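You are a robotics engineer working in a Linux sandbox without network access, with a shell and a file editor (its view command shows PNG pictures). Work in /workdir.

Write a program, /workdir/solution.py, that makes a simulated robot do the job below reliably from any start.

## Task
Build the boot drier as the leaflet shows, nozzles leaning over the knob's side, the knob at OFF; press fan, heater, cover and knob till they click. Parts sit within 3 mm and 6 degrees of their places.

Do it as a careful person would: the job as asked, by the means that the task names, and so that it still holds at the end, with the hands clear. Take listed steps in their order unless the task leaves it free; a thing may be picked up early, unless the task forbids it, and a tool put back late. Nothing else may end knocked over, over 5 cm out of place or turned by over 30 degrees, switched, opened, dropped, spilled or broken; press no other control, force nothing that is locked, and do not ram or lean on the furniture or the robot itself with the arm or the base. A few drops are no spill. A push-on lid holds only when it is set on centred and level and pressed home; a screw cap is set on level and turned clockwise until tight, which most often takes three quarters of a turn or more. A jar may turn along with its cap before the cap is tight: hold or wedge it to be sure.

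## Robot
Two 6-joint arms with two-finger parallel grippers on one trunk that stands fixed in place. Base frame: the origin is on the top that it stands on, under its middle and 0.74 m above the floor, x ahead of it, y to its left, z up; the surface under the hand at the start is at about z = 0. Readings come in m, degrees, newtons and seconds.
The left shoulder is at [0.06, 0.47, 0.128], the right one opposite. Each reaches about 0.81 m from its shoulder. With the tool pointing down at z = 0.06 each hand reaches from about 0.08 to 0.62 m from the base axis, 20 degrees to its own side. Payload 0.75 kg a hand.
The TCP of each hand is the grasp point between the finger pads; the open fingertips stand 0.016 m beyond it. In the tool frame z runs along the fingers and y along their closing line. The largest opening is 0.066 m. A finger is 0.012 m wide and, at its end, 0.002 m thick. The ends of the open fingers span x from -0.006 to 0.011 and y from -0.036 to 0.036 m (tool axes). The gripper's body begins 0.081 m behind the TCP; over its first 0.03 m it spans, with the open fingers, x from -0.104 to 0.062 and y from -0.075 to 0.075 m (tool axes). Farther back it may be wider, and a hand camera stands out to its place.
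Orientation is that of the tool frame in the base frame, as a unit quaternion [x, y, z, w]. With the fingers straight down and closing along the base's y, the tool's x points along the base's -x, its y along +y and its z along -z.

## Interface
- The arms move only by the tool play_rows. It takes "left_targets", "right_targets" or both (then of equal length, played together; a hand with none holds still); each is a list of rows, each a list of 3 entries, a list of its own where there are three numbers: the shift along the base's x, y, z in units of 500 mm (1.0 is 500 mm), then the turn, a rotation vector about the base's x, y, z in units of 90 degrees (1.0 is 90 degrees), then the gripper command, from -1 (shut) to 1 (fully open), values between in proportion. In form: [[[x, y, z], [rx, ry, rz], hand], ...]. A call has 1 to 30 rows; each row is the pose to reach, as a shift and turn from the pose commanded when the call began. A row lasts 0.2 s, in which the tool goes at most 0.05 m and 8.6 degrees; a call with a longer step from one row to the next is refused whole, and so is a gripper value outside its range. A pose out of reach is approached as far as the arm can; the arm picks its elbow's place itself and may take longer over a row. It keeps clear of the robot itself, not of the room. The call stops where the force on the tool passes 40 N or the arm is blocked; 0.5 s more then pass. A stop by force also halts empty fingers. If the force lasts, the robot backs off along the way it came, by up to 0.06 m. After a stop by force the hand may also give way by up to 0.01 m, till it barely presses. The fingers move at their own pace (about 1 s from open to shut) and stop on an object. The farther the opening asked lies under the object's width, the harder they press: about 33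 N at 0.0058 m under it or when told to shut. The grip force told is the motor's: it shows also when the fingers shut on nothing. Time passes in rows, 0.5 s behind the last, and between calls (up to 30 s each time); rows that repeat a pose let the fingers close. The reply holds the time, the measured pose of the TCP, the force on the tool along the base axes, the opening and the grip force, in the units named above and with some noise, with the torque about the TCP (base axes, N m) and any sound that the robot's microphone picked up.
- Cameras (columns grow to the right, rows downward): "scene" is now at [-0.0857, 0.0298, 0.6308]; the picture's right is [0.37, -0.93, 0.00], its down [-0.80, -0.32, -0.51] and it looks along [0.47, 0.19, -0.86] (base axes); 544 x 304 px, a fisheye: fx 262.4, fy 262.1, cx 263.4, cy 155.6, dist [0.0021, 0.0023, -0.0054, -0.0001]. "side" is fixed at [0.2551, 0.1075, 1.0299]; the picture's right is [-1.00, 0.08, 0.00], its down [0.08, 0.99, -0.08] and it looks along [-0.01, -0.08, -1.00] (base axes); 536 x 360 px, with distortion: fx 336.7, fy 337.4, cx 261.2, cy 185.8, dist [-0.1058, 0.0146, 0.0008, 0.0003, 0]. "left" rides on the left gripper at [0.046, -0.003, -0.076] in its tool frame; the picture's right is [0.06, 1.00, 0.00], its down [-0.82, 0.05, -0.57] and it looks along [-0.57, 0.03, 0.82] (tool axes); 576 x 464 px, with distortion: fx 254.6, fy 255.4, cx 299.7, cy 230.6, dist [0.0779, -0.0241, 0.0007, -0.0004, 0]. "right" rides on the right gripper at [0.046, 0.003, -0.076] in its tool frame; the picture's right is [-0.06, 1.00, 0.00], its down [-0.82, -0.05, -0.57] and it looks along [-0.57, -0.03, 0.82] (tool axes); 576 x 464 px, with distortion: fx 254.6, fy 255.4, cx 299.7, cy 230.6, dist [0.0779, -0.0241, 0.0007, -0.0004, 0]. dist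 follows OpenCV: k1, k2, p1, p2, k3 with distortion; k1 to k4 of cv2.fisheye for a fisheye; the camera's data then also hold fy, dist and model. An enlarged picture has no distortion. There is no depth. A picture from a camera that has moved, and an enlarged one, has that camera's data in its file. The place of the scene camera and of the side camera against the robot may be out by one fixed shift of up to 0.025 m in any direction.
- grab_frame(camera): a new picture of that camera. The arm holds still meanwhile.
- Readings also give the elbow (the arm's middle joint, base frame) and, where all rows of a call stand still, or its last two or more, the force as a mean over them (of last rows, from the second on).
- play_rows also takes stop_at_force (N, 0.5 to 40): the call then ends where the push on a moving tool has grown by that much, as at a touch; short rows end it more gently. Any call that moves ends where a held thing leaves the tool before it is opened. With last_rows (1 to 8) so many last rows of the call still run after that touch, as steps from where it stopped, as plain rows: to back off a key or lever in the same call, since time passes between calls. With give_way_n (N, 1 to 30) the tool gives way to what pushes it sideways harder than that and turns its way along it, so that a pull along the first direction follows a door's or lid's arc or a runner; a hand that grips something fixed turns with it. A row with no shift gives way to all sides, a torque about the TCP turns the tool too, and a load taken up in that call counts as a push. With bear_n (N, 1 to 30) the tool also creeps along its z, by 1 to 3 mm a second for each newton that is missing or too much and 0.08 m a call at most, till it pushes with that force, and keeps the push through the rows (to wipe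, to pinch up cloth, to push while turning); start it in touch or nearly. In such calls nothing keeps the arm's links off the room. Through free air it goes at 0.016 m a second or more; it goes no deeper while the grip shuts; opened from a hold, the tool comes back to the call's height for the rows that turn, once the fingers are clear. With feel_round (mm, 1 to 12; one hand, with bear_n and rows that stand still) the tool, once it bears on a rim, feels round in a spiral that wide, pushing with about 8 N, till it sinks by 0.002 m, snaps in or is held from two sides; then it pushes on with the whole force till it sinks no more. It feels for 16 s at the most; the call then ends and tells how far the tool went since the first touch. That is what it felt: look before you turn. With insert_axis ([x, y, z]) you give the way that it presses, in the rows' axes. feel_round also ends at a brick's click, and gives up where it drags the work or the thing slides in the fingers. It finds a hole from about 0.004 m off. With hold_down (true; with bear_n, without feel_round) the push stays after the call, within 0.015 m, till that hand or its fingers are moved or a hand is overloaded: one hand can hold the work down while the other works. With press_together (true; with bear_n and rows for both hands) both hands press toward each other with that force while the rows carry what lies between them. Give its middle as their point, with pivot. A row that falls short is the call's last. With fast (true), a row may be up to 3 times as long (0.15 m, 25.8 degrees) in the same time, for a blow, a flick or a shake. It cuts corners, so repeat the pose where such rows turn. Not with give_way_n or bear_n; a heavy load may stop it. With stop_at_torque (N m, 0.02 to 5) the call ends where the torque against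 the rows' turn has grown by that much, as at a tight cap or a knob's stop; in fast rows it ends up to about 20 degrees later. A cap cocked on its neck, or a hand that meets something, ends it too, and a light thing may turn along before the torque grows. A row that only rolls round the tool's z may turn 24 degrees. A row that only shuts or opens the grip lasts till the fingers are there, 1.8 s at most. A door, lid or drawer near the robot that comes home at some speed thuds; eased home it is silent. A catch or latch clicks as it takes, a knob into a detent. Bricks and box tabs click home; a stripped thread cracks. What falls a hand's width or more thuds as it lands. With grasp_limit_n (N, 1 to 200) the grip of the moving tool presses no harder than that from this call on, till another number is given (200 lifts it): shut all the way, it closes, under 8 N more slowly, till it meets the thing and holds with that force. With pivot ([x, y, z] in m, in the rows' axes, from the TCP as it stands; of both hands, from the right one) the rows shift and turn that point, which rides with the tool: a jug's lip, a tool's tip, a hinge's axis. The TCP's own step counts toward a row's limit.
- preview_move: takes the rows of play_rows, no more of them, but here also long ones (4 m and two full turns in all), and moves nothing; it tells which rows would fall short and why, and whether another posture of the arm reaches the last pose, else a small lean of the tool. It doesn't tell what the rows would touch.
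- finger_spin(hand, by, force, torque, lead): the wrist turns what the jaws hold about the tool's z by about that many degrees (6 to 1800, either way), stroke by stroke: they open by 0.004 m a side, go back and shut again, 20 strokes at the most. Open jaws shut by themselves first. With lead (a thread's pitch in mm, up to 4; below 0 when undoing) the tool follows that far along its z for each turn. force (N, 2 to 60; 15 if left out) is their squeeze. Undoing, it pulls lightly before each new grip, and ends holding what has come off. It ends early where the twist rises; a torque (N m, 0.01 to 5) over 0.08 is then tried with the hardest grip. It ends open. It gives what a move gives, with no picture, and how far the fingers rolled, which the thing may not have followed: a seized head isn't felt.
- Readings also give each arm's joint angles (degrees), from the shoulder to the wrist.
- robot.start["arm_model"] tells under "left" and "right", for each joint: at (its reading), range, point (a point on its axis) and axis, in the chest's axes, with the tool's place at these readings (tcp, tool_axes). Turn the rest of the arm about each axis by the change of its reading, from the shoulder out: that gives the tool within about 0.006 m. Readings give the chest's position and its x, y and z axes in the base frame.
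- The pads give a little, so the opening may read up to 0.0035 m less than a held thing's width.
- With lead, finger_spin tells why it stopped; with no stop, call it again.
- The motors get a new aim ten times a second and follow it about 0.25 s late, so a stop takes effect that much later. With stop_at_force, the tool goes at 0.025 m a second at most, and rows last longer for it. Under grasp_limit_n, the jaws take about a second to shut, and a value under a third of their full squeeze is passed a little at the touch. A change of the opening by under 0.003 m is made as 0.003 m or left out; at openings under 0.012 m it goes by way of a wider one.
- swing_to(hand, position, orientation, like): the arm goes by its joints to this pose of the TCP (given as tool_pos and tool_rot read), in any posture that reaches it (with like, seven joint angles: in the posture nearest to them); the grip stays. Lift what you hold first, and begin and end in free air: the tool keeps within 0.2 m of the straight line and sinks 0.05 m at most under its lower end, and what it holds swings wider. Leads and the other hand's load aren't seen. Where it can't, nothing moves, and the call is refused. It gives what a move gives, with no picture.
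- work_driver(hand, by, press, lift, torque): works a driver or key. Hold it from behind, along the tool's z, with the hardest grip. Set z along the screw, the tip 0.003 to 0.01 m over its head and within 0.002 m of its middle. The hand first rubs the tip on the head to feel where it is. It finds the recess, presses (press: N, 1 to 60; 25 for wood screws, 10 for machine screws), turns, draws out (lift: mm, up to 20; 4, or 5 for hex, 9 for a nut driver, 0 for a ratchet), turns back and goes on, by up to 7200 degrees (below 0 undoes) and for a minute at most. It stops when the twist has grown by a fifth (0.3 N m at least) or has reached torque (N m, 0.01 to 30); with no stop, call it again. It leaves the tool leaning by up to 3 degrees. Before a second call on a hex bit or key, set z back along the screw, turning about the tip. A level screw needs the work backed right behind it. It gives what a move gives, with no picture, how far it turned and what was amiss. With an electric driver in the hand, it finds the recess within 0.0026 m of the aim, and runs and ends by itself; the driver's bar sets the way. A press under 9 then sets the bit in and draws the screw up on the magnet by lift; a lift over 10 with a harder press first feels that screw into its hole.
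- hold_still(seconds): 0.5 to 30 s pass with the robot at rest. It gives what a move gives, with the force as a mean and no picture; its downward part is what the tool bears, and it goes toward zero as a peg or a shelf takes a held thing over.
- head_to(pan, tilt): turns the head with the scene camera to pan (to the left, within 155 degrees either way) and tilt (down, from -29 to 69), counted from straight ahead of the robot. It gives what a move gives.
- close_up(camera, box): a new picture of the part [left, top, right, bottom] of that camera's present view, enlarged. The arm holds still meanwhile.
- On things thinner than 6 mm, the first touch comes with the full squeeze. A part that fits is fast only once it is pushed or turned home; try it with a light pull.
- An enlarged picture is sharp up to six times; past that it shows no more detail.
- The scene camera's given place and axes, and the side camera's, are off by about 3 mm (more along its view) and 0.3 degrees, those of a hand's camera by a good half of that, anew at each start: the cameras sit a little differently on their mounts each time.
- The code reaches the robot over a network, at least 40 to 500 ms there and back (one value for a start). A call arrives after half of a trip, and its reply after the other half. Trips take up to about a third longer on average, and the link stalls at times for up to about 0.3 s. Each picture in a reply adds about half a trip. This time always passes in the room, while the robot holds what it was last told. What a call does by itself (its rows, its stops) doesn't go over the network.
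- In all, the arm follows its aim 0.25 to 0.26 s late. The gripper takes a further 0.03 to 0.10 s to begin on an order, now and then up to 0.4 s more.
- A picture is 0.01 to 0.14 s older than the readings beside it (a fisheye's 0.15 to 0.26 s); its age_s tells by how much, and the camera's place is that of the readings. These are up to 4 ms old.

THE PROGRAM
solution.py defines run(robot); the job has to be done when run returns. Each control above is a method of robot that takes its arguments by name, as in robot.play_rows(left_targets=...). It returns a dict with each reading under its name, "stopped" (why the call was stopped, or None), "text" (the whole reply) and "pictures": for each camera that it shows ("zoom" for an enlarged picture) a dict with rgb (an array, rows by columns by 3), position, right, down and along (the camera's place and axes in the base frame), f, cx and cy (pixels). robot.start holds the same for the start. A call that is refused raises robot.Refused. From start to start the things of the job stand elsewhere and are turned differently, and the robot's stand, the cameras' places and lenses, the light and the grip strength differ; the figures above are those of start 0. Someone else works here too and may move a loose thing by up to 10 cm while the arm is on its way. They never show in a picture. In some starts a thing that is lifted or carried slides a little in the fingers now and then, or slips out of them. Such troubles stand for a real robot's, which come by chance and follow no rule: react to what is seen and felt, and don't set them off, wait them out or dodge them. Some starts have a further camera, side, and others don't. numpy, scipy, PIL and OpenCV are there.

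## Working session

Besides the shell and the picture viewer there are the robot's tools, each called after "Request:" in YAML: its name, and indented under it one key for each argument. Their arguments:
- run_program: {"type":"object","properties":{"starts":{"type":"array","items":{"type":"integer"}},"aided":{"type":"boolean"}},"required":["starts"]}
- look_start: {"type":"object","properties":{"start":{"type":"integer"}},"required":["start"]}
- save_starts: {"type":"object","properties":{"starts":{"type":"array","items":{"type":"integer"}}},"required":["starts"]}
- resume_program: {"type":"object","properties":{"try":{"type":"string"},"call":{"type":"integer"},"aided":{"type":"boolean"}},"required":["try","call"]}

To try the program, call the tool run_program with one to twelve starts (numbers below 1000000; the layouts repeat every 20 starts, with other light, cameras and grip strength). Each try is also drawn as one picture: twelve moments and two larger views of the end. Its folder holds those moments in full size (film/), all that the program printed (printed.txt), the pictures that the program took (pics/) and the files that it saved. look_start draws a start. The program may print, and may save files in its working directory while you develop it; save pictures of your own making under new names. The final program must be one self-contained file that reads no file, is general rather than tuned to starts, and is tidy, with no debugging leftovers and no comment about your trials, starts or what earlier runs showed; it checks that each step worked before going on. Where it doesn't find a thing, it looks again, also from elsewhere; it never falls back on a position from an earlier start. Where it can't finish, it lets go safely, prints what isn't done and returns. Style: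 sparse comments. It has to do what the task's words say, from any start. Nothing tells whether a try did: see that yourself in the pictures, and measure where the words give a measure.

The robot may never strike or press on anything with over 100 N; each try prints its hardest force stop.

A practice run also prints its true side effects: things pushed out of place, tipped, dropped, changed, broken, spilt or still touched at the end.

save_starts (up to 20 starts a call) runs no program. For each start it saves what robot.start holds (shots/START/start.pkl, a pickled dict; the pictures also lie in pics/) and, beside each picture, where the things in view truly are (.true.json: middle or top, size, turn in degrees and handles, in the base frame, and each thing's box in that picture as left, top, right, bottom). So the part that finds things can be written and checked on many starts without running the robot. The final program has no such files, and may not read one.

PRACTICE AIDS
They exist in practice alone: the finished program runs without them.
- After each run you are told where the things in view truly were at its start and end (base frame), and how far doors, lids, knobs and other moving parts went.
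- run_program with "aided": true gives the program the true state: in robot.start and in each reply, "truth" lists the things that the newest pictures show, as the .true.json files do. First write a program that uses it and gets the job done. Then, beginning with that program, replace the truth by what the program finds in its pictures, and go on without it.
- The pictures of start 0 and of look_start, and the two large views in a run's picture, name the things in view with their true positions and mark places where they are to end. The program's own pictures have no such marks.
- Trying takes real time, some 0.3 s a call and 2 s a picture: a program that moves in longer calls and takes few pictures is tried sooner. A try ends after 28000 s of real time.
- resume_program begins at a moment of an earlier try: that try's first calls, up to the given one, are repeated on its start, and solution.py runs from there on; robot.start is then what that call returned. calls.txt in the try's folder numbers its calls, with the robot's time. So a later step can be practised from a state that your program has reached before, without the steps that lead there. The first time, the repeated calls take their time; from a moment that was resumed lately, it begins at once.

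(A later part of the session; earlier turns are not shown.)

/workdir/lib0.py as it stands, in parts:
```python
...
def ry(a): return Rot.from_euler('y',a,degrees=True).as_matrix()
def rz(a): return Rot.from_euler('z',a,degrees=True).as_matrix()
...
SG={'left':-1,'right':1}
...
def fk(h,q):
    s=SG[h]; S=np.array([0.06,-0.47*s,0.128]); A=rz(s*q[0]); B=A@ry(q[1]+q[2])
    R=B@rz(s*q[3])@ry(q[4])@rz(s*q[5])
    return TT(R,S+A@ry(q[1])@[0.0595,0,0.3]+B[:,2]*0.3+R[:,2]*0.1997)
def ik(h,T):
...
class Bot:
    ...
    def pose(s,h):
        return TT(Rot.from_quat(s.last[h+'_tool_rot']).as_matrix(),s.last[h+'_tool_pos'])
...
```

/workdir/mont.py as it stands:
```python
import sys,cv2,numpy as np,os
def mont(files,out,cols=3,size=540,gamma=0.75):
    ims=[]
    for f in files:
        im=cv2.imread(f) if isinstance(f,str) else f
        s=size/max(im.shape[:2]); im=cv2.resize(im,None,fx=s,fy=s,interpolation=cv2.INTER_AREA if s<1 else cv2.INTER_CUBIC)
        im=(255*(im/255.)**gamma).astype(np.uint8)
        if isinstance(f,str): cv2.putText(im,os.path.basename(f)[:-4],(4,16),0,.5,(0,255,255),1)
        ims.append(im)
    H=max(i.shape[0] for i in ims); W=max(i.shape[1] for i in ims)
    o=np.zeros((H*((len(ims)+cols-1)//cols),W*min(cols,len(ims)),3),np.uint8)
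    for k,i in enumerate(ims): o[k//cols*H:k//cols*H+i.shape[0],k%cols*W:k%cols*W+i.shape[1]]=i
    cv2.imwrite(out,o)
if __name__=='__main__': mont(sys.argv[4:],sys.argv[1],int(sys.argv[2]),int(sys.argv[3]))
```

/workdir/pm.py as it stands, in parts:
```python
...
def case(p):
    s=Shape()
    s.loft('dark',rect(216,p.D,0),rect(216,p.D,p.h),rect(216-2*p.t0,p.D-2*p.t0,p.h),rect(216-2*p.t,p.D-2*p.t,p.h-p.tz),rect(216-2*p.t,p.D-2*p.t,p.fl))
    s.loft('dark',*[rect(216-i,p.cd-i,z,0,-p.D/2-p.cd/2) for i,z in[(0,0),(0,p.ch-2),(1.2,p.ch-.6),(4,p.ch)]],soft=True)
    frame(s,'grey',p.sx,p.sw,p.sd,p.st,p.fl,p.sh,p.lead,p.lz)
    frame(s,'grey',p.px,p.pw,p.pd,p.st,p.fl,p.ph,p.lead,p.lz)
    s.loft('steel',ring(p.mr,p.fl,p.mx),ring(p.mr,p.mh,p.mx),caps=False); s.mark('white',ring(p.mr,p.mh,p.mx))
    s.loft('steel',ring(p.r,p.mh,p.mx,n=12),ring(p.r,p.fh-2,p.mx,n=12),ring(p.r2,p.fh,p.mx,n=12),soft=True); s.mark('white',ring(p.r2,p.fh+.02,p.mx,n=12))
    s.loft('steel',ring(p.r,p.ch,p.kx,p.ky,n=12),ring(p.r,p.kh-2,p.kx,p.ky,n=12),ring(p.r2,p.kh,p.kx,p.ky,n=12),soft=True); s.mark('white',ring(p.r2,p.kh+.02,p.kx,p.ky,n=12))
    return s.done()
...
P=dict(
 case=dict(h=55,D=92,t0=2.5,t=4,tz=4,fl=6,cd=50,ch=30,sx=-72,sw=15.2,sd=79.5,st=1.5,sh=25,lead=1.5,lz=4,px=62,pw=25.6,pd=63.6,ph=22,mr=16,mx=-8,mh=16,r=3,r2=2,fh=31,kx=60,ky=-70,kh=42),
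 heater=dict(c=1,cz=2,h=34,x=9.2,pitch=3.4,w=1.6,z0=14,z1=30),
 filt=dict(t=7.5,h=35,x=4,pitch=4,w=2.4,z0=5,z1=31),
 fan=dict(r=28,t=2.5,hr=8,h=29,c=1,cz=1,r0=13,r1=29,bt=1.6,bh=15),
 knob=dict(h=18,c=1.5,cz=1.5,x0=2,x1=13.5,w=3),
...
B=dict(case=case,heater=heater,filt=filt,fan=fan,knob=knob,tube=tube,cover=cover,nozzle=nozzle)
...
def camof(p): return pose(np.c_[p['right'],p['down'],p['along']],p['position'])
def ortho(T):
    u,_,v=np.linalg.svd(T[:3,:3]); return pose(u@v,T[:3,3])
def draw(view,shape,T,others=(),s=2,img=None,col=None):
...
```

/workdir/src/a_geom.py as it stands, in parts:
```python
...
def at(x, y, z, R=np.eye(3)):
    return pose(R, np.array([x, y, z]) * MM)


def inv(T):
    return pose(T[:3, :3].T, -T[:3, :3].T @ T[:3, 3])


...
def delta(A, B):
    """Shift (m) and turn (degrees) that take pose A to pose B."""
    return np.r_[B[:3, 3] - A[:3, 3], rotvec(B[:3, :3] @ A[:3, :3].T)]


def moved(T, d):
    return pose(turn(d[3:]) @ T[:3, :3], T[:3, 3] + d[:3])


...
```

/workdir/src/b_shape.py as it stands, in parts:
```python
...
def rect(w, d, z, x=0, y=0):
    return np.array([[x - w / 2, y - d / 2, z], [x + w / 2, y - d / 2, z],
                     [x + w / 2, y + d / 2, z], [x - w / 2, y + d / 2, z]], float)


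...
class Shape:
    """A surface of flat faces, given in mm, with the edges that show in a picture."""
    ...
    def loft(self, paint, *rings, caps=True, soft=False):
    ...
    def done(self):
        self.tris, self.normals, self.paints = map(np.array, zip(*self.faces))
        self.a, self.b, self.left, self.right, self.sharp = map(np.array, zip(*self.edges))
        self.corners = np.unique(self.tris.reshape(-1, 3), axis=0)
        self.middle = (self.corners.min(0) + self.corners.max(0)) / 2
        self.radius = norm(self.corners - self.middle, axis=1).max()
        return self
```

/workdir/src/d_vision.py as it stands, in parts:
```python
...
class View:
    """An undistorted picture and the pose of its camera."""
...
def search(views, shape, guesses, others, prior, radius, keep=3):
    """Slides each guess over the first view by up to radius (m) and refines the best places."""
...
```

View /workdir/v/a.png

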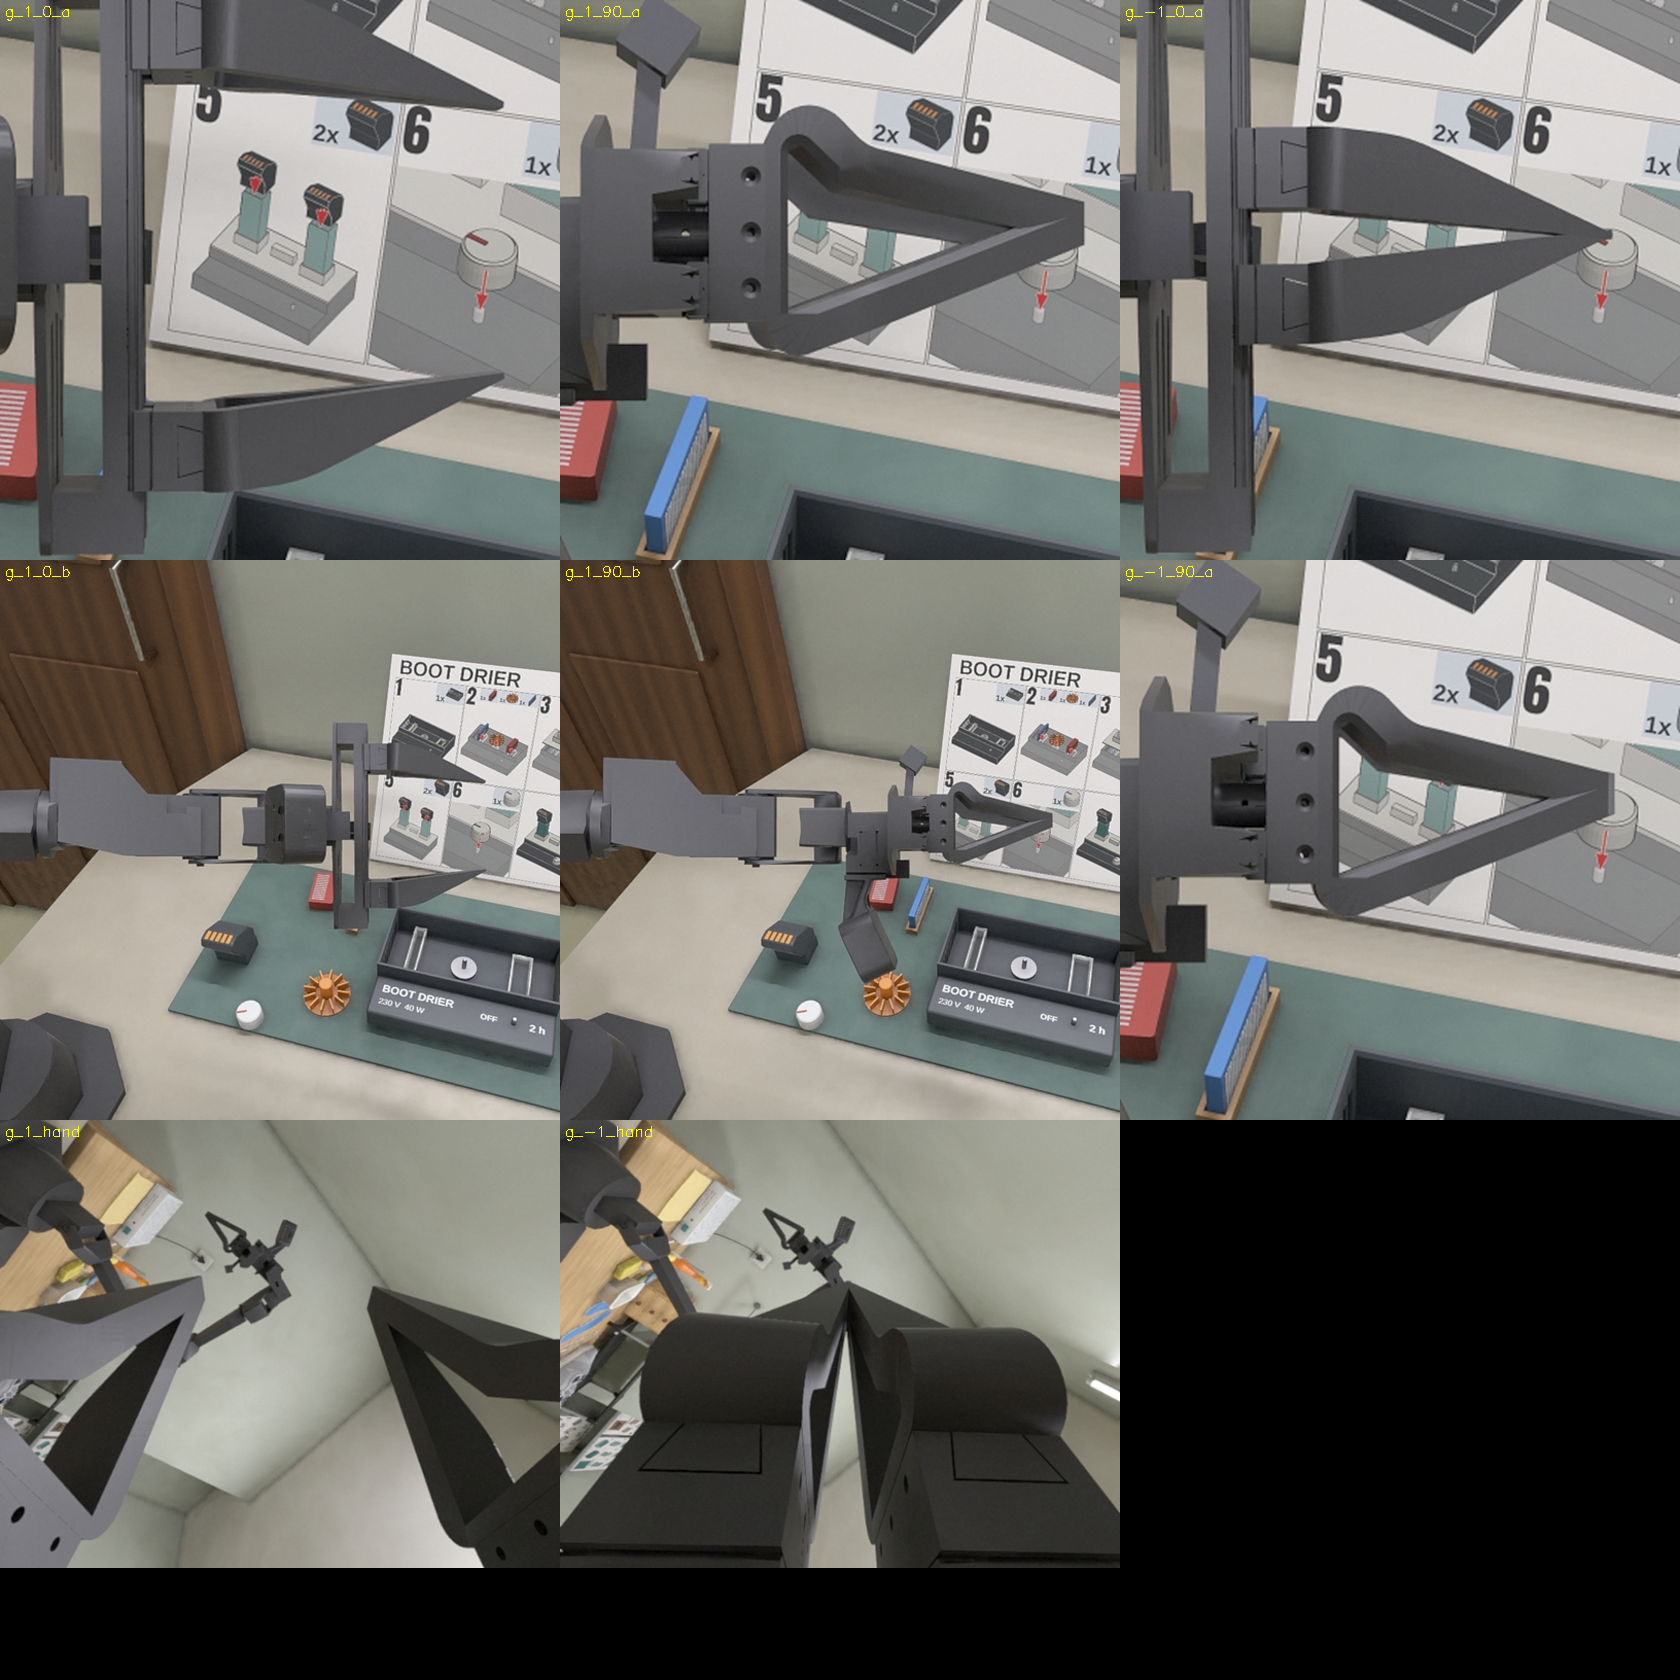

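```bash
cd /workdir; cat > m5.py <<'EOF'
from pm import *
import lib0
np.set_printoptions(precision=2,suppress=True,linewidth=170)
L=pickle.load(open('runs/005_start6/log.pkl','rb'))
def meas(r,h): return pose(Rotation.from_quat(r[h+'_tool_rot']).as_matrix(),r[h+'_tool_pos'])
for h in('left','right'):
    print(h)
    for i,r in enumerate(L):
        if r.get('hand')==h and r.get('tag')=='step' and (h=='left' or i%2):
            qc=lib0.ik(h,r['cmd']); qm=lib0.ik(h,meas(r,h)); print(i,qc[0].round(2),qm-qc, np.delete(r[h+'_joint angles'],2)-qm if i%8==0 else '')
    prev=None; A=[]
    for r in L:
        if r.get('hand')==h:
            qc=lib0.ik(h,r['cmd']); qm=lib0.ik(h,meas(r,h))
            if prev is not None and r.get('tag')!='step' and qc is not None and qm is not None: A.append((qc-prev,qm-qc))
            prev=qc
    A=np.array(A)
    for j in range(6):
        up=A[A[:,0,j]>2.5,1,j]; dn=A[A[:,0,j]<-2.5,1,j]; print(j,'up %.2f±%.2f dn %.2f±%.2f'%(up.mean(),up.std(),dn.mean(),dn.std()))
EOF
python3 m5.py
```

```text
left
78 58.64 [-0.49 -0.14  0.05  0.88  0.11 -0.5 ] 
79 58.89 [-0.59 -0.34  0.05  0.8   0.14 -0.55] 
80 59.14 [-0.53 -0.69  0.21  0.6  -0.05 -0.89] [-0.01  0.03 -0.13  0.1   0.12 -0.  ]
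81 59.39 [-0.44 -0.8   0.07  0.56  0.42 -0.39] 
82 59.64 [-0.66 -0.99  0.29  0.89 -0.06 -0.53] 
83 59.89 [-0.57 -0.74 -0.05  0.6   0.29 -0.76] 
84 60.14 [-0.43 -0.82  0.08  0.42  0.13 -0.3 ] 
85 60.39 [-0.52 -0.96  0.3   0.63 -0.03 -0.41] 
86 60.14 [-0.29 -0.58  0.51  0.9   0.68 -0.29] 
87 59.89 [-0.23 -0.28  0.7   0.97  0.5  -0.41] 
88 59.64 [-0.34 -0.13  0.92  1.06  0.43 -0.16] [-0.    0.06 -0.03  0.04  0.05 -0.13]
89 59.39 [-0.19  0.13  0.5   0.77  0.73 -0.24] 
90 59.14 [-0.25  0.39  0.72  0.94  0.64 -0.01] 
91 58.89 [-0.16  0.64  0.53  0.9   0.82  0.06] 
92 58.64 [-0.18  0.71  0.77  0.98  0.54 -0.12] 
93 58.39 [-0.41  0.76  0.78  1.23  0.55 -0.56] 
94 58.14 [-0.19  0.64  0.74  0.97  0.55 -0.58] 
95 57.89 [-0.45  0.83  0.55  1.1   0.56 -0.54] 
96 57.64 [-0.33  0.87  0.3   1.02  0.64 -0.43] [-0.01  0.06 -0.11  0.08  0.14 -0.16]
97 57.39 [-0.31  0.98  0.4   1.11  0.74 -0.6 ] 
98 57.14 [-0.28  0.77  0.54  0.99  0.58 -0.27] 
99 56.89 [-0.26  1.05  0.28  1.2   0.8  -0.47] 
100 56.64 [-0.2   0.9   0.42  1.13  0.53 -0.72] 
101 56.39 [-0.35  0.96  0.44  1.19  0.65 -0.45] 
102 56.64 [-0.43  0.68  0.08  0.62  0.2  -0.88] 
103 56.89 [-0.65  0.46 -0.15  0.87  0.28 -0.96] 
104 57.14 [-0.49  0.16 -0.03  0.81  0.53 -0.62] [ 0.05 -0.02  0.02 -0.01 -0.05  0.02]
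105 57.39 [-0.55 -0.07 -0.12  0.72  0.54 -0.94] 
106 57.64 [-0.57 -0.37  0.23  0.71  0.12 -0.77] 
107 57.89 [-0.48 -0.62  0.07  0.51  0.28 -0.47] 
108 58.14 [-0.74 -0.83  0.03  0.96  0.16 -1.12] 
109 58.39 [-0.46 -0.69 -0.18  0.52  0.41 -0.6 ] 
110 58.39 [-0.46 -0.68 -0.05  0.58  0.36 -0.61] 
111 58.39 [-0.41 -0.63 -0.04  0.49  0.37 -0.54] 
112 58.39 [-0.42 -0.59 -0.03  0.55  0.41 -0.56] [ 0.03 -0.02  0.07  0.05  0.07 -0.03]
0 up -0.21±0.19 dn -0.29±0.38
1 up 0.22±0.83 dn 2.02±1.02
2 up -1.64±1.17 dn -1.49±1.77
3 up 0.44±0.51 dn 0.73±0.89
4 up 1.58±1.51 dn 1.92±1.30
5 up -0.68±0.62 dn 0.28±1.68
right
175 58.89 [-0.53  0.58  0.67  0.58 -0.7  -0.5 ] 
177 59.39 [-0.46  0.01  0.3   0.47 -0.15 -0.43] 
179 59.89 [-0.38 -0.42  0.26  0.31 -0.42 -0.41] 
181 60.39 [-0.44 -0.77  0.51  0.42 -0.56 -0.33] 
183 59.89 [-0.06 -0.12  0.91  0.62  0.38 -0.05] 
185 59.39 [-0.04  0.33  1.04  0.77  0.14  0.13] 
187 58.89 [-0.09  0.87  0.74  0.74  0.35  0.14] 
189 58.39 [-0.02  0.97  0.78  0.63  0.45 -0.18] 
191 57.89 [-0.    1.05  0.66  0.74  0.32 -0.03] 
193 57.39 [0.   1.06 0.9  0.67 0.16 0.16] 
195 56.89 [-0.07  1.03  0.89  0.8   0.04 -0.19] 
197 56.39 [-0.06  1.23  0.39  0.91  0.45 -0.36] 
199 56.89 [-0.53  0.56  0.06  0.7  -0.07 -0.8 ] 
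201 57.39 [-0.43 -0.01 -0.01  0.29 -0.04 -0.23] 
203 57.89 [-0.5  -0.43  0.12  0.33 -0.25 -0.46] 
205 58.39 [-0.44 -0.37 -0.05  0.42  0.01 -0.46] 
207 58.39 [-0.44 -0.3   0.12  0.45  0.03 -0.57] 
0 up -0.17±0.23 dn -0.15±0.24
1 up 0.06±0.99 dn 1.34±0.55
2 up 0.19±0.86 dn 0.03±1.76
3 up 0.14±0.53 dn 0.68±0.63
4 up 0.70±1.50 dn 0.22±0.59
5 up -0.23±0.37 dn -0.07±0.44
```

```bash
cd /workdir; python3 - <<'EOF'
import json
J=json.load(open('P.json')); J['case'].update(D=91.2,t0=2.4,t=3.6,tz=2.4,fl=10,cd=52.4,ch=27.5,st=1.5,lead=1.5,lz=3,sh=28,ph=24,mh=18,fh=35,kh=44,kx=60,ky=-70,r2=1.5,r=3,sx=-72,sw=15.2,sd=79.2,px=62,pw=25.2,pd=63.2,mr=16,mx=-8); json.dump(J,open('P.json','w'))
s=open('pm.py').read()
s=s.replace("rect(216,p.D,0),rect(216,p.D,p.h),rect(216-2*p.t0,p.D-2*p.t0,p.h),rect(216-2*p.t,p.D-2*p.t,p.h-p.tz),rect(216-2*p.t,p.D-2*p.t,p.fl))","rect(215.2,p.D,0),rect(215.2,p.D,p.h),rect(215.2-2*p.t0,p.D-2*p.t0,p.h),rect(215.2-2*p.t,p.D-2*p.t,p.h-p.tz),rect(215.2-2*p.t,p.D-2*p.t,p.fl))")
s+='''
def finger(sg):
    secs=[(16,-3.5,7,0,1.5),(-36,-24,21,5.3,26),(-47,-29,29,6.5,28),(-58,-22,26,7,28),(-75,-20,20,7,28)]
    rings=[rect(x1-x0,y1-y0,z,(x0+x1)/2,sg*(y0+y1)/2) for z,x0,x1,y0,y1 in secs[::-1]]
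    return Shape().loft('black',*rings).done()
FING={sg:finger(sg) for sg in(1,-1)}
def fingers(T,gap): return [(FING[sg],T@at(0,sg*gap/2*1000,0)) for sg in(1,-1)]
def meas(r,h): return pose(Rotation.from_quat(r[h+'_tool_rot']).as_matrix(),r[h+'_tool_pos'])
'''
open('pm.py','w').write(s)
EOF
cat > m6.py <<'EOF'
from pm import *
import lib0
np.set_printoptions(precision=1,suppress=True,linewidth=170)
L=pickle.load(open('runs/005_start6/log.pkl','rb'))
sh=B['case'](NS(**P['case'])); T0=at(344.5,25,6,rz(-90)); out=[]; ims=[]
board=Shape().loft('board',rect(700,270,-30),rect(700,270,-20)).done()
for i,r in enumerate(L):
    if r.get('tag')=='cal':
        p=r['pictures']['zoom']; h=r['cam']; v=View(p,ortho(camof(p))); Tt=meas(r['state'],h)
        oth=fingers(Tt,.066)+[(board,T0)]
        f=search([v],sh,[moved(T0,np.r_[0,0,0,a]) for a in [np.zeros(3)]+[s*4*e for e in np.eye(3) for s in(1,-1)]],oth,None,.035,6)
        C=T0@inv(f.T)@v.camera; X=inv(Tt)@v.camera; Ttrue=C@inv(X)
        if len(out)<2 or i%5==0: print(i,h,'%.2f'%f.score,np.delete(r['state'][h+'_joint angles'],2),delta(Tt,Ttrue)*[1e3,1e3,1e3,1,1,1],np.sqrt(np.diag(np.linalg.inv(f.information)))[:3]*1e4)
        out.append((h,Tt,v.camera,C,f.score,r['state']['cmd'],p,f.T)); ims.append(draw(v,sh,f.T,oth))
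pickle.dump(out,open('v/cal6.pkl','wb')); mont(ims[::6],'v/a.png',4,400)
print(np.round([o[4] for o in out],2).tolist(), p['f'],p['cx'],p['cy'],p['rgb'].shape)
EOF
python3 m6.py
```

```text
21 left 0.49 [50.8 38.5 48.8 13.6 90.  85.5] [ 0.7  2.3  3.7  1.  -0.2  1.5] [3.  1.4 3. ]
24 left 0.49 [  53.3   19.    72.6   12.2   73.7 -159.2] [-0.4  1.9  3.2  1.1  0.3  1.3] [3.2 2.  5.2]
40 left 0.55 [ 56.1   9.3  97.5  -4.   51.5 -28.6] [-0.2  0.3  4.   0.4  0.2  1.4] [2.7 2.3 3.2]
45 left 0.50 [51.4 14.1 74.3  7.3 84.6 -9.4] [-1.4  3.7 -2.  -0.2 -0.7  1.6] [5.2 5.  8.6]
50 left 0.49 [ 47.2  25.7  59.6  12.9  94.9 -12.6] [-4.5  2.5  0.7  0.5 -1.7  1.7] [3.7 4.4 7.7]
70 left 0.56 [59.2 20.4 77.7 -4.5 68.1 51.5] [1.  1.4 4.2 0.5 0.  1.6] [3.3 1.3 3.1]
135 right 0.50 [ 53.8  26.7  60.    7.8  87.7 -58.8] [-1.4  4.1  3.2  1.9  0.2 -0.4] [3.8 3.3 5.8]
140 right 0.53 [ 57.2  26.3  60.6   4.4  84.3 -35.8] [-3.8  3.3  1.4  2.2 -0.2 -0.5] [3.3 3.8 7.3]
145 right 0.58 [  72.2   33.3   45.8  -13.6   93.9 -109.3] [-0.4  5.4  2.3  1.5  1.8  0.1] [3.1 1.8 4.2]
[0.49, 0.49, 0.5, 0.5, 0.5, 0.53, 0.53, 0.53, 0.55, 0.49, 0.5, 0.5, 0.49, 0.53, 0.52, 0.53, 0.54, 0.52, 0.44, 0.5, 0.5, 0.56, 0.54, 0.58, 0.57, 0.52, 0.51, 0.59, 0.53, 0.59, 0.61, 0.54, 0.5, 0.53, 0.53, 0.53, 0.58, 0.5, 0.56, 0.58, 0.58, 0.59, 0.6, 0.54, 0.58, 0.56, 0.56, 0.6] 265.1 294.3 229.3 (461, 576, 3)
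```

```bash
cd /workdir; cat > m7.py <<'EOF'
from pm import *
import lib0
from scipy.optimize import least_squares
np.set_printoptions(precision=2,suppress=True,linewidth=170)
out=pickle.load(open('v/cal6.pkl','rb'))
def chain(h,q):
    s=lib0.SG[h]; S=np.array([0.06,-0.47*s,0.128]); A=rz(s*q[0]); B_=A@ry(q[1]+q[2]); C=B_@rz(s*q[3]); D=C@ry(q[4])
    E=S+A@ry(q[1])@[0.0595,0,0.3]; W=E+B_[:,2]*.3
    ax=[np.array([0,0,s]),A[:,1],A[:,1],s*B_[:,2],C[:,1],s*D[:,2]]; pt=[S,S,E,W,W,W]
    ms=[(1,.8,(S+E)/2),(2,.7,(E+W)/2+B_[:,2]*.03),(5,.8,W+D[:,2]*.08)]
    return np.array([sum(np.cross(c-pt[j],[0,0,-9.8*m])@ax[j] for k,m,c in ms if k>=j) for j in range(6)])
for h in('left','right'):
    D=[o for o in out if o[0]==h]; Q=[lib0.ik(h,o[1]) for o in D]; G=[chain(h,q) for q in Q]
    for mode in('off','off+mount','off+mount+sag','off+mount+sag+play'):
        def res(x,raw=False):
            r=[]
            for o,q,g in zip(D,Q,G):
                qq=q+x[:6]+('sag' in mode)*x[12:18]*g+('play' in mode)*x[18:24]*np.tanh(g/.05)
                T=lib0.fk(h,qq); X=inv(o[1])@o[2]
                if 'mount' in mode: X=moved(X,x[6:12]*[1e-3,1e-3,1e-3,1,1,1])
                r.append(delta(T,o[3]@inv(X))*[1e3,1e3,1e3,1,1,1])
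            r=np.array(r)
            return r if raw else np.r_[(r/[.5,.5,.5,.15,.15,.15]).ravel(),x[:6]/3,x[6:9]/2,x[9:12]/.3,x[12:]/2]
        s=least_squares(res,np.zeros(24),loss='soft_l1'); r=res(s.x,True)
        print(h,mode,'rms',np.sqrt((r**2).mean(0)),'\n   ',s.x.reshape(4,6)[:1+('mount' in mode)+('sag' in mode)+('play' in mode)].round(2).tolist())
    print(r[3:9])
L=pickle.load(open('runs/005_start6/log.pkl','rb')); prev=None
for i,r in enumerate(L[:48]):
    if r.get('hand')=='left':
        qc=lib0.ik('left',r['cmd']); qm=lib0.ik('left',meas(r,'left'))
        if prev is not None and qm is not None: print(i,np.round(qc-prev).astype(int),qm-qc)
        prev=qc
EOF
python3 m7.py
```

```text
left off rms [1.09 2.2  2.04 0.69 0.46 0.14] 
    [[0.27, 0.04, -0.81, -0.88, 1.18, 1.91]]
left off+mount rms [1.44 1.71 2.17 0.67 0.46 0.1 ] 
    [[0.27, 0.22, -0.56, -0.91, 0.84, 1.91], [-0.68, 0.11, -3.0, 0.02, -0.05, -0.01]]
left off+mount+sag rms [1.4  1.74 2.19 0.66 0.47 0.1 ] 
    [[0.27, 0.22, -0.5, -0.91, 0.83, 1.91], [-0.66, 0.06, -3.04, 0.04, -0.05, -0.01], [0.0, 0.0, -0.02, -0.21, 0.36, 0.0]]
left off+mount+sag+play rms [1.43 1.73 2.19 0.67 0.46 0.1 ] 
    [[0.27, 0.14, -0.35, -0.92, 0.84, 1.9], [-0.64, 0.07, -3.02, 0.04, -0.05, -0.01], [0.0, 0.0, -0.02, -0.55, 0.31, -0.0], [-0.0, 0.06, -0.15, 0.07, 0.01, 0.0]]
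[[ 0.77 -0.42  0.66  0.21  0.23 -0.03]
 [ 0.68 -0.93  0.68  0.35  0.29 -0.02]
 [ 0.55  0.2   0.77  0.01  0.19 -0.01]
 [ 0.47 -2.71  0.16  0.89  0.19  0.03]
 [-0.33 -2.67 -0.08  0.83 -0.12 -0.23]
 [ 0.19 -0.12  0.11  0.02  0.05  0.13]]
right off rms [1.4  1.35 0.63 0.52 0.42 0.08] 
    [[-0.16, -0.67, 0.87, 1.54, -1.53, 0.24]]
right off+mount rms [1.09 0.99 0.67 0.28 0.39 0.1 ] 
    [[-0.05, -1.24, 1.18, 1.38, -1.62, 0.32], [-0.41, -1.56, 3.63, -0.3, 0.33, 0.03]]
right off+mount+sag rms [1.07 0.94 0.46 0.3  0.38 0.09] 
    [[-0.05, -2.2, 0.53, 1.43, -1.53, 0.32], [-0.45, -1.64, 4.86, -0.26, 0.36, 0.03], [0.0, 0.11, 0.16, 1.27, 0.37, 0.0]]
right off+mount+sag+play rms [1.07 0.92 0.46 0.3  0.38 0.09] 
    [[-0.05, -1.56, 0.35, 1.42, -1.5, 0.32], [-0.46, -1.61, 4.89, -0.27, 0.36, 0.03], [-0.0, 0.11, 0.17, 1.29, 0.61, -0.0], [-0.0, -0.65, 0.15, -0.0, -0.06, 0.0]]
[[-1.17  0.1  -0.11 -0.35 -0.21 -0.1 ]
 [-0.76  0.5  -0.22 -0.42 -0.06 -0.15]
 [-1.31 -0.17 -0.49 -0.3  -0.27 -0.05]
 [ 1.16 -0.94  0.03  0.1   0.18  0.17]
 [-0.55 -0.24 -0.   -0.01  0.01  0.01]
 [ 0.78  0.07  0.79  0.1   0.06  0.07]]
7 [  0   0   0   0   0 -90] [ 0.22  0.24 -1.4  -6.48 -3.55  6.83]
11 [0 0 0 0 0 0] [ 0.36  0.14 -1.48 -7.38 -3.8   7.26]
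18 [ -4  14 -24 -84  42 -69] [ 0.61 -0.47 -0.52 -2.12 -0.05  2.8 ]
19 [ -3  10 -17 -59  29 -48] [ 0.04 -0.65  0.16  0.21  0.22  0.16]
20 [ -3  31 -33  14  -1  32] [ 0.25 -0.33  0.38 -0.8   0.22  0.2 ]
22 [   2  -14   17   -1  -12 -154] [-0.59  2.55 -2.58  1.06  3.08  0.32]
23 [  1  -8  10   0  -7 -92] [ 0.17  2.24 -2.53 -1.02  3.28  1.29]
25 [  4   7  -8 -15  -2  99] [-0.53  0.69 -1.65  1.37  2.63 -0.93]
27 [  2   8 -14  -4  25 -49] [-0.26  1.32 -2.86  0.35  3.59 -0.01]
29 [ 3 -3 -3  4  4  4] [-0.18  3.96 -4.6   0.05  4.6  -0.41]
30 [-3  3  3 -4 -4 -4] [-0.38  1.58 -3.7   0.6   3.89 -0.27]
32 [-3  3  3 -4 -4 -4] [-0.23  1.21 -3.19  0.49  3.65 -0.16]
33 [ 3 -3 -3  4  4  4] [ 0.1   3.33 -2.94  0.14  3.46 -0.39]
35 [ 0 -5  1  1 -1 67] [-0.39  2.59 -2.53  1.24  2.58 -0.51]
37 [ -1  -1   4   1 -13 -40] [-0.24  2.75 -2.84  0.91  3.31 -0.52]
39 [ -2 -18  40  -3 -30  57] [-0.53  1.12 -1.12  2.27  1.78 -2.22]
41 [ -5   6 -24  12  34  18] [-0.47  0.03 -0.63  0.96  1.22 -0.69]
43 [ 3 -3 -3  4  4  4] [-0.39  1.23 -0.25  0.6   0.7  -0.25]
44 [-3  3  3 -4 -4 -4] [-0.49 -0.21 -0.67  1.33  0.86 -0.63]
46 [-3  3  3 -4 -4 -4] [-0.54 -0.21 -0.95  1.28  1.4  -0.8 ]
47 [ 3 -3 -3  4  4  4] [-0.39  1.42 -0.42  0.94  0.86 -0.67]
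```

```bash
cd /workdir && ls -la && ls src runs && cat lib0.py
```

```text
total 100
drwxr-xr-x  8 agent agent 4096 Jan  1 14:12 .
drwxr-xr-x 22 root  root  4096 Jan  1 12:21 ..
-rw-r--r--  1 agent agent 1244 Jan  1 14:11 P.json
-rw-r--r--  1 agent agent 2589 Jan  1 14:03 ba.py
-rw-r--r--  1 agent agent  584 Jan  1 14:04 grid.py
-rw-r--r--  1 agent agent 4804 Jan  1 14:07 lib0.py
-rw-r--r--  1 agent agent 1329 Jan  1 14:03 m1.py
-rw-r--r--  1 agent agent  301 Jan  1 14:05 m2.py
-rw-r--r--  1 agent agent 1535 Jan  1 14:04 m3.py
-rw-r--r--  1 agent agent 1502 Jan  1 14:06 m4.py
-rw-r--r--  1 agent agent  972 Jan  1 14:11 m5.py
-rw-r--r--  1 agent agent 1130 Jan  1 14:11 m6.py
-rw-r--r--  1 agent agent 1866 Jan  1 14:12 m7.py
-rw-r--r--  1 agent agent  811 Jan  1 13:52 mont.py
drwxr-xr-x  2 agent agent 4096 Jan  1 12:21 pics
-rw-r--r--  1 agent agent 5812 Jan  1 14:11 pm.py
drwxr-xr-x  6 agent agent 4096 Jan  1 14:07 runs
drwxr-xr-x 22 agent agent 4096 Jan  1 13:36 shots
-rw-r--r--  1 agent agent 6740 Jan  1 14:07 solution.py
drwxr-xr-x  2 agent agent 4096 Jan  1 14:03 src
drwxr-xr-x  3 agent agent 4096 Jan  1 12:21 start0
drwxr-xr-x  2 agent agent 4096 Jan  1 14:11 v
runs:
002_start13
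003_start13
004_start10
005_start6

src:
a_geom.py
b_shape.py
d_vision.py
import numpy as np, cv2, pickle, time, os, sys
from scipy.spatial.transform import Rotation as Rot
def proj(p,X):
    X=np.atleast_2d(X)
    d=X-p['position']; c=np.stack([d@p['right'],d@p['down'],d@p['along']],1)
    K=np.array([[p['f'],0,p['cx']],[0,p.get('fy',p['f']),p['cy']],[0,0,1]])
    if p.get('model')=='fisheye':
        uv,_=cv2.fisheye.projectPoints(c.reshape(-1,1,3),np.zeros(3),np.zeros(3),K,np.array(p['dist']))
    else:
        uv,_=cv2.projectPoints(c.reshape(-1,1,3),np.zeros(3),np.zeros(3),K,np.array(p.get('dist',[0,0,0,0,0]),float))
    return uv.reshape(-1,2)
def rx(a): return Rot.from_euler('x',a,degrees=True).as_matrix()
def ry(a): return Rot.from_euler('y',a,degrees=True).as_matrix()
def rz(a): return Rot.from_euler('z',a,degrees=True).as_matrix()
def TT(R=np.eye(3),p=(0,0,0)):
    T=np.eye(4); T[:3,:3]=R; T[:3,3]=p; return T
def rv(R): return Rot.from_matrix(R[:3,:3]).as_rotvec(degrees=True)
def down(p,yaw=0,pitch=0): return TT(rz(yaw)@ry(180+pitch),p)
SG={'left':-1,'right':1}
LO=np.array([-175,-104,2,-175,-105,-175]); HI=np.array([175,70,178,175,126,175])
def fk(h,q):
    s=SG[h]; S=np.array([0.06,-0.47*s,0.128]); A=rz(s*q[0]); B=A@ry(q[1]+q[2])
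    R=B@rz(s*q[3])@ry(q[4])@rz(s*q[5])
    return TT(R,S+A@ry(q[1])@[0.0595,0,0.3]+B[:,2]*0.3+R[:,2]*0.1997)
def ik(h,T):
    s=SG[h]; S=np.array([0.06,-0.47*s,0.128]); w=T[:3,3]-T[:3,2]*0.1997-S
    L1=np.hypot(.0595,.3); o=np.degrees(np.arctan2(.0595,.3)); d=np.linalg.norm(w)
    c=(d*d-L1*L1-.09)/(2*L1*.3)
    if abs(c)>1: return None
    e=np.arccos(c); a=np.degrees(np.arctan2(w[1],w[0]))
    u=np.arctan2(np.hypot(w[0],w[1]),w[2])-np.arctan2(.3*np.sin(e),L1+.3*np.cos(e))
    q2=np.degrees(u)-o; q3=np.degrees(e)+o
    M=(rz(a)@ry(q2+q3)).T@T[:3,:3]
    q=np.array([s*a,q2,q3,s*np.degrees(np.arctan2(M[1,2],M[0,2])),np.degrees(np.arccos(M[2,2])),s*np.degrees(np.arctan2(M[2,1],-M[2,0]))])
    return q if (q>LO+2).all() and (q<HI-2).all() else None
class Bot:
    def __init__(s,robot):
        s.r=robot; s.last=robot.start; s.log=[]
        s.cmd={h:s.pose(h) for h in('left','right')}
        s.g={'left':1,'right':1}
    def pose(s,h):
        return TT(Rot.from_quat(s.last[h+'_tool_rot']).as_matrix(),s.last[h+'_tool_pos'])
    def rows(s,h,Ts,hold=1,**kw):
        Ts=list(Ts)+[Ts[-1]]*hold
        while Ts:
            C=s.cmd[h]; part,Ts=Ts[:20],Ts[20:]
            rows=[[list((T[:3,3]-C[:3,3])/.5),list(rv(T[:3,:3]@C[:3,:3].T)/90),s.g[h]] for T in part]
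            s.last=s.r.play_rows(**{h+'_targets':rows},**kw); s.cmd[h]=part[-1]; s.last['cmd']=part[-1]; s.last['hand']=h; s.log.append(s.last)
            extra=[l for l in s.last['text'].split('\n') if l.split(':')[0] not in s.last and 'joints allow' not in l]
            P=s.pose(h); T=part[-1]
            print(len(s.log),h,'%.1f'%s.last['clock'],np.round(T[:3,3],4),'err',np.round((P-T)[:3,3]*1000,1),np.round(rv(P[:3,:3]@T[:3,:3].T),1),'F',s.last[h+'_ft_force'],'gap',s.last[h+'_finger_gap'],s.last['stopped'] or '',extra or '')
            if s.last['stopped'] or 'out of reach' in s.last['text']:
                s.cmd[h]=P; break
        return s.last
    def go(s,h,T,g=None,step=0.04,**kw):
        C=s.cmd[h]
        if g is not None: s.g[h]=g
        d=(T-C)[:3,3]; r=rv(T[:3,:3]@C[:3,:3].T)
        n=int(max(1,np.ceil(np.linalg.norm(d)/step),np.ceil(np.linalg.norm(r)/8)))
        return s.rows(h,[TT(Rot.from_rotvec(r*k/n,degrees=True).as_matrix()@C[:3,:3],C[:3,3]+d*k/n) for k in range(1,n+1)],**kw)
    def goj(s,h,T,g=None,**kw):
        if g is not None: s.g[h]=g
        a=ik(h,s.cmd[h]); b=ik(h,T)
        if b is None: print('no ik',h,T[:3,3]); return None
        for n in range(1,200):
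            Ts=[fk(h,a+(b-a)*k/n) for k in range(n+1)]
            if all(np.linalg.norm((A-B)[:3,3])<.04 and np.linalg.norm(rv(A[:3,:3]@B[:3,:3].T))<8 for A,B in zip(Ts,Ts[1:])): break
        return s.rows(h,Ts[1:],**kw)
    def grab(s,c,tag=''):
        r=s.r.grab_frame(camera=c); r['tag']=tag; r['cam']=c; r['state']=s.last; s.log.append(r); return r['pictures'][c]
    def zoom(s,c,p,X,half,tag=''):
        u,v=proj(p,X)[0]
        return s.box(c,[u-half,v-half,u+half,v+half],p,tag)
    def box(s,c,b,p,tag=''):
        H,W=p['rgb'].shape[:2]
        b=[max(0,b[0]),max(0,b[1]),min(W,b[2]),min(H,b[3])]
        r=s.r.close_up(camera=c,box=[int(x) for x in b]); r['tag']=tag; r['cam']=c; r['state']=s.last; s.log.append(r); return r['pictures']['zoom']
def save(n,p): cv2.imwrite(n+'.png',p['rgb'][:,:,::-1])
def look_pose(X,dist,yaw,elev):
    # tool pose whose camera looks at X from azimuth yaw (camera behind), elevation elev; aim 22 deg above the axis
    R=rz(yaw)@ry(180+(elev-77))
    d=rz(yaw)@np.array([np.cos(np.radians(elev)),0,-np.sin(np.radians(elev))])
    return TT(R,np.array(X)-d*dist-R@[0.046,0,-0.076])
```

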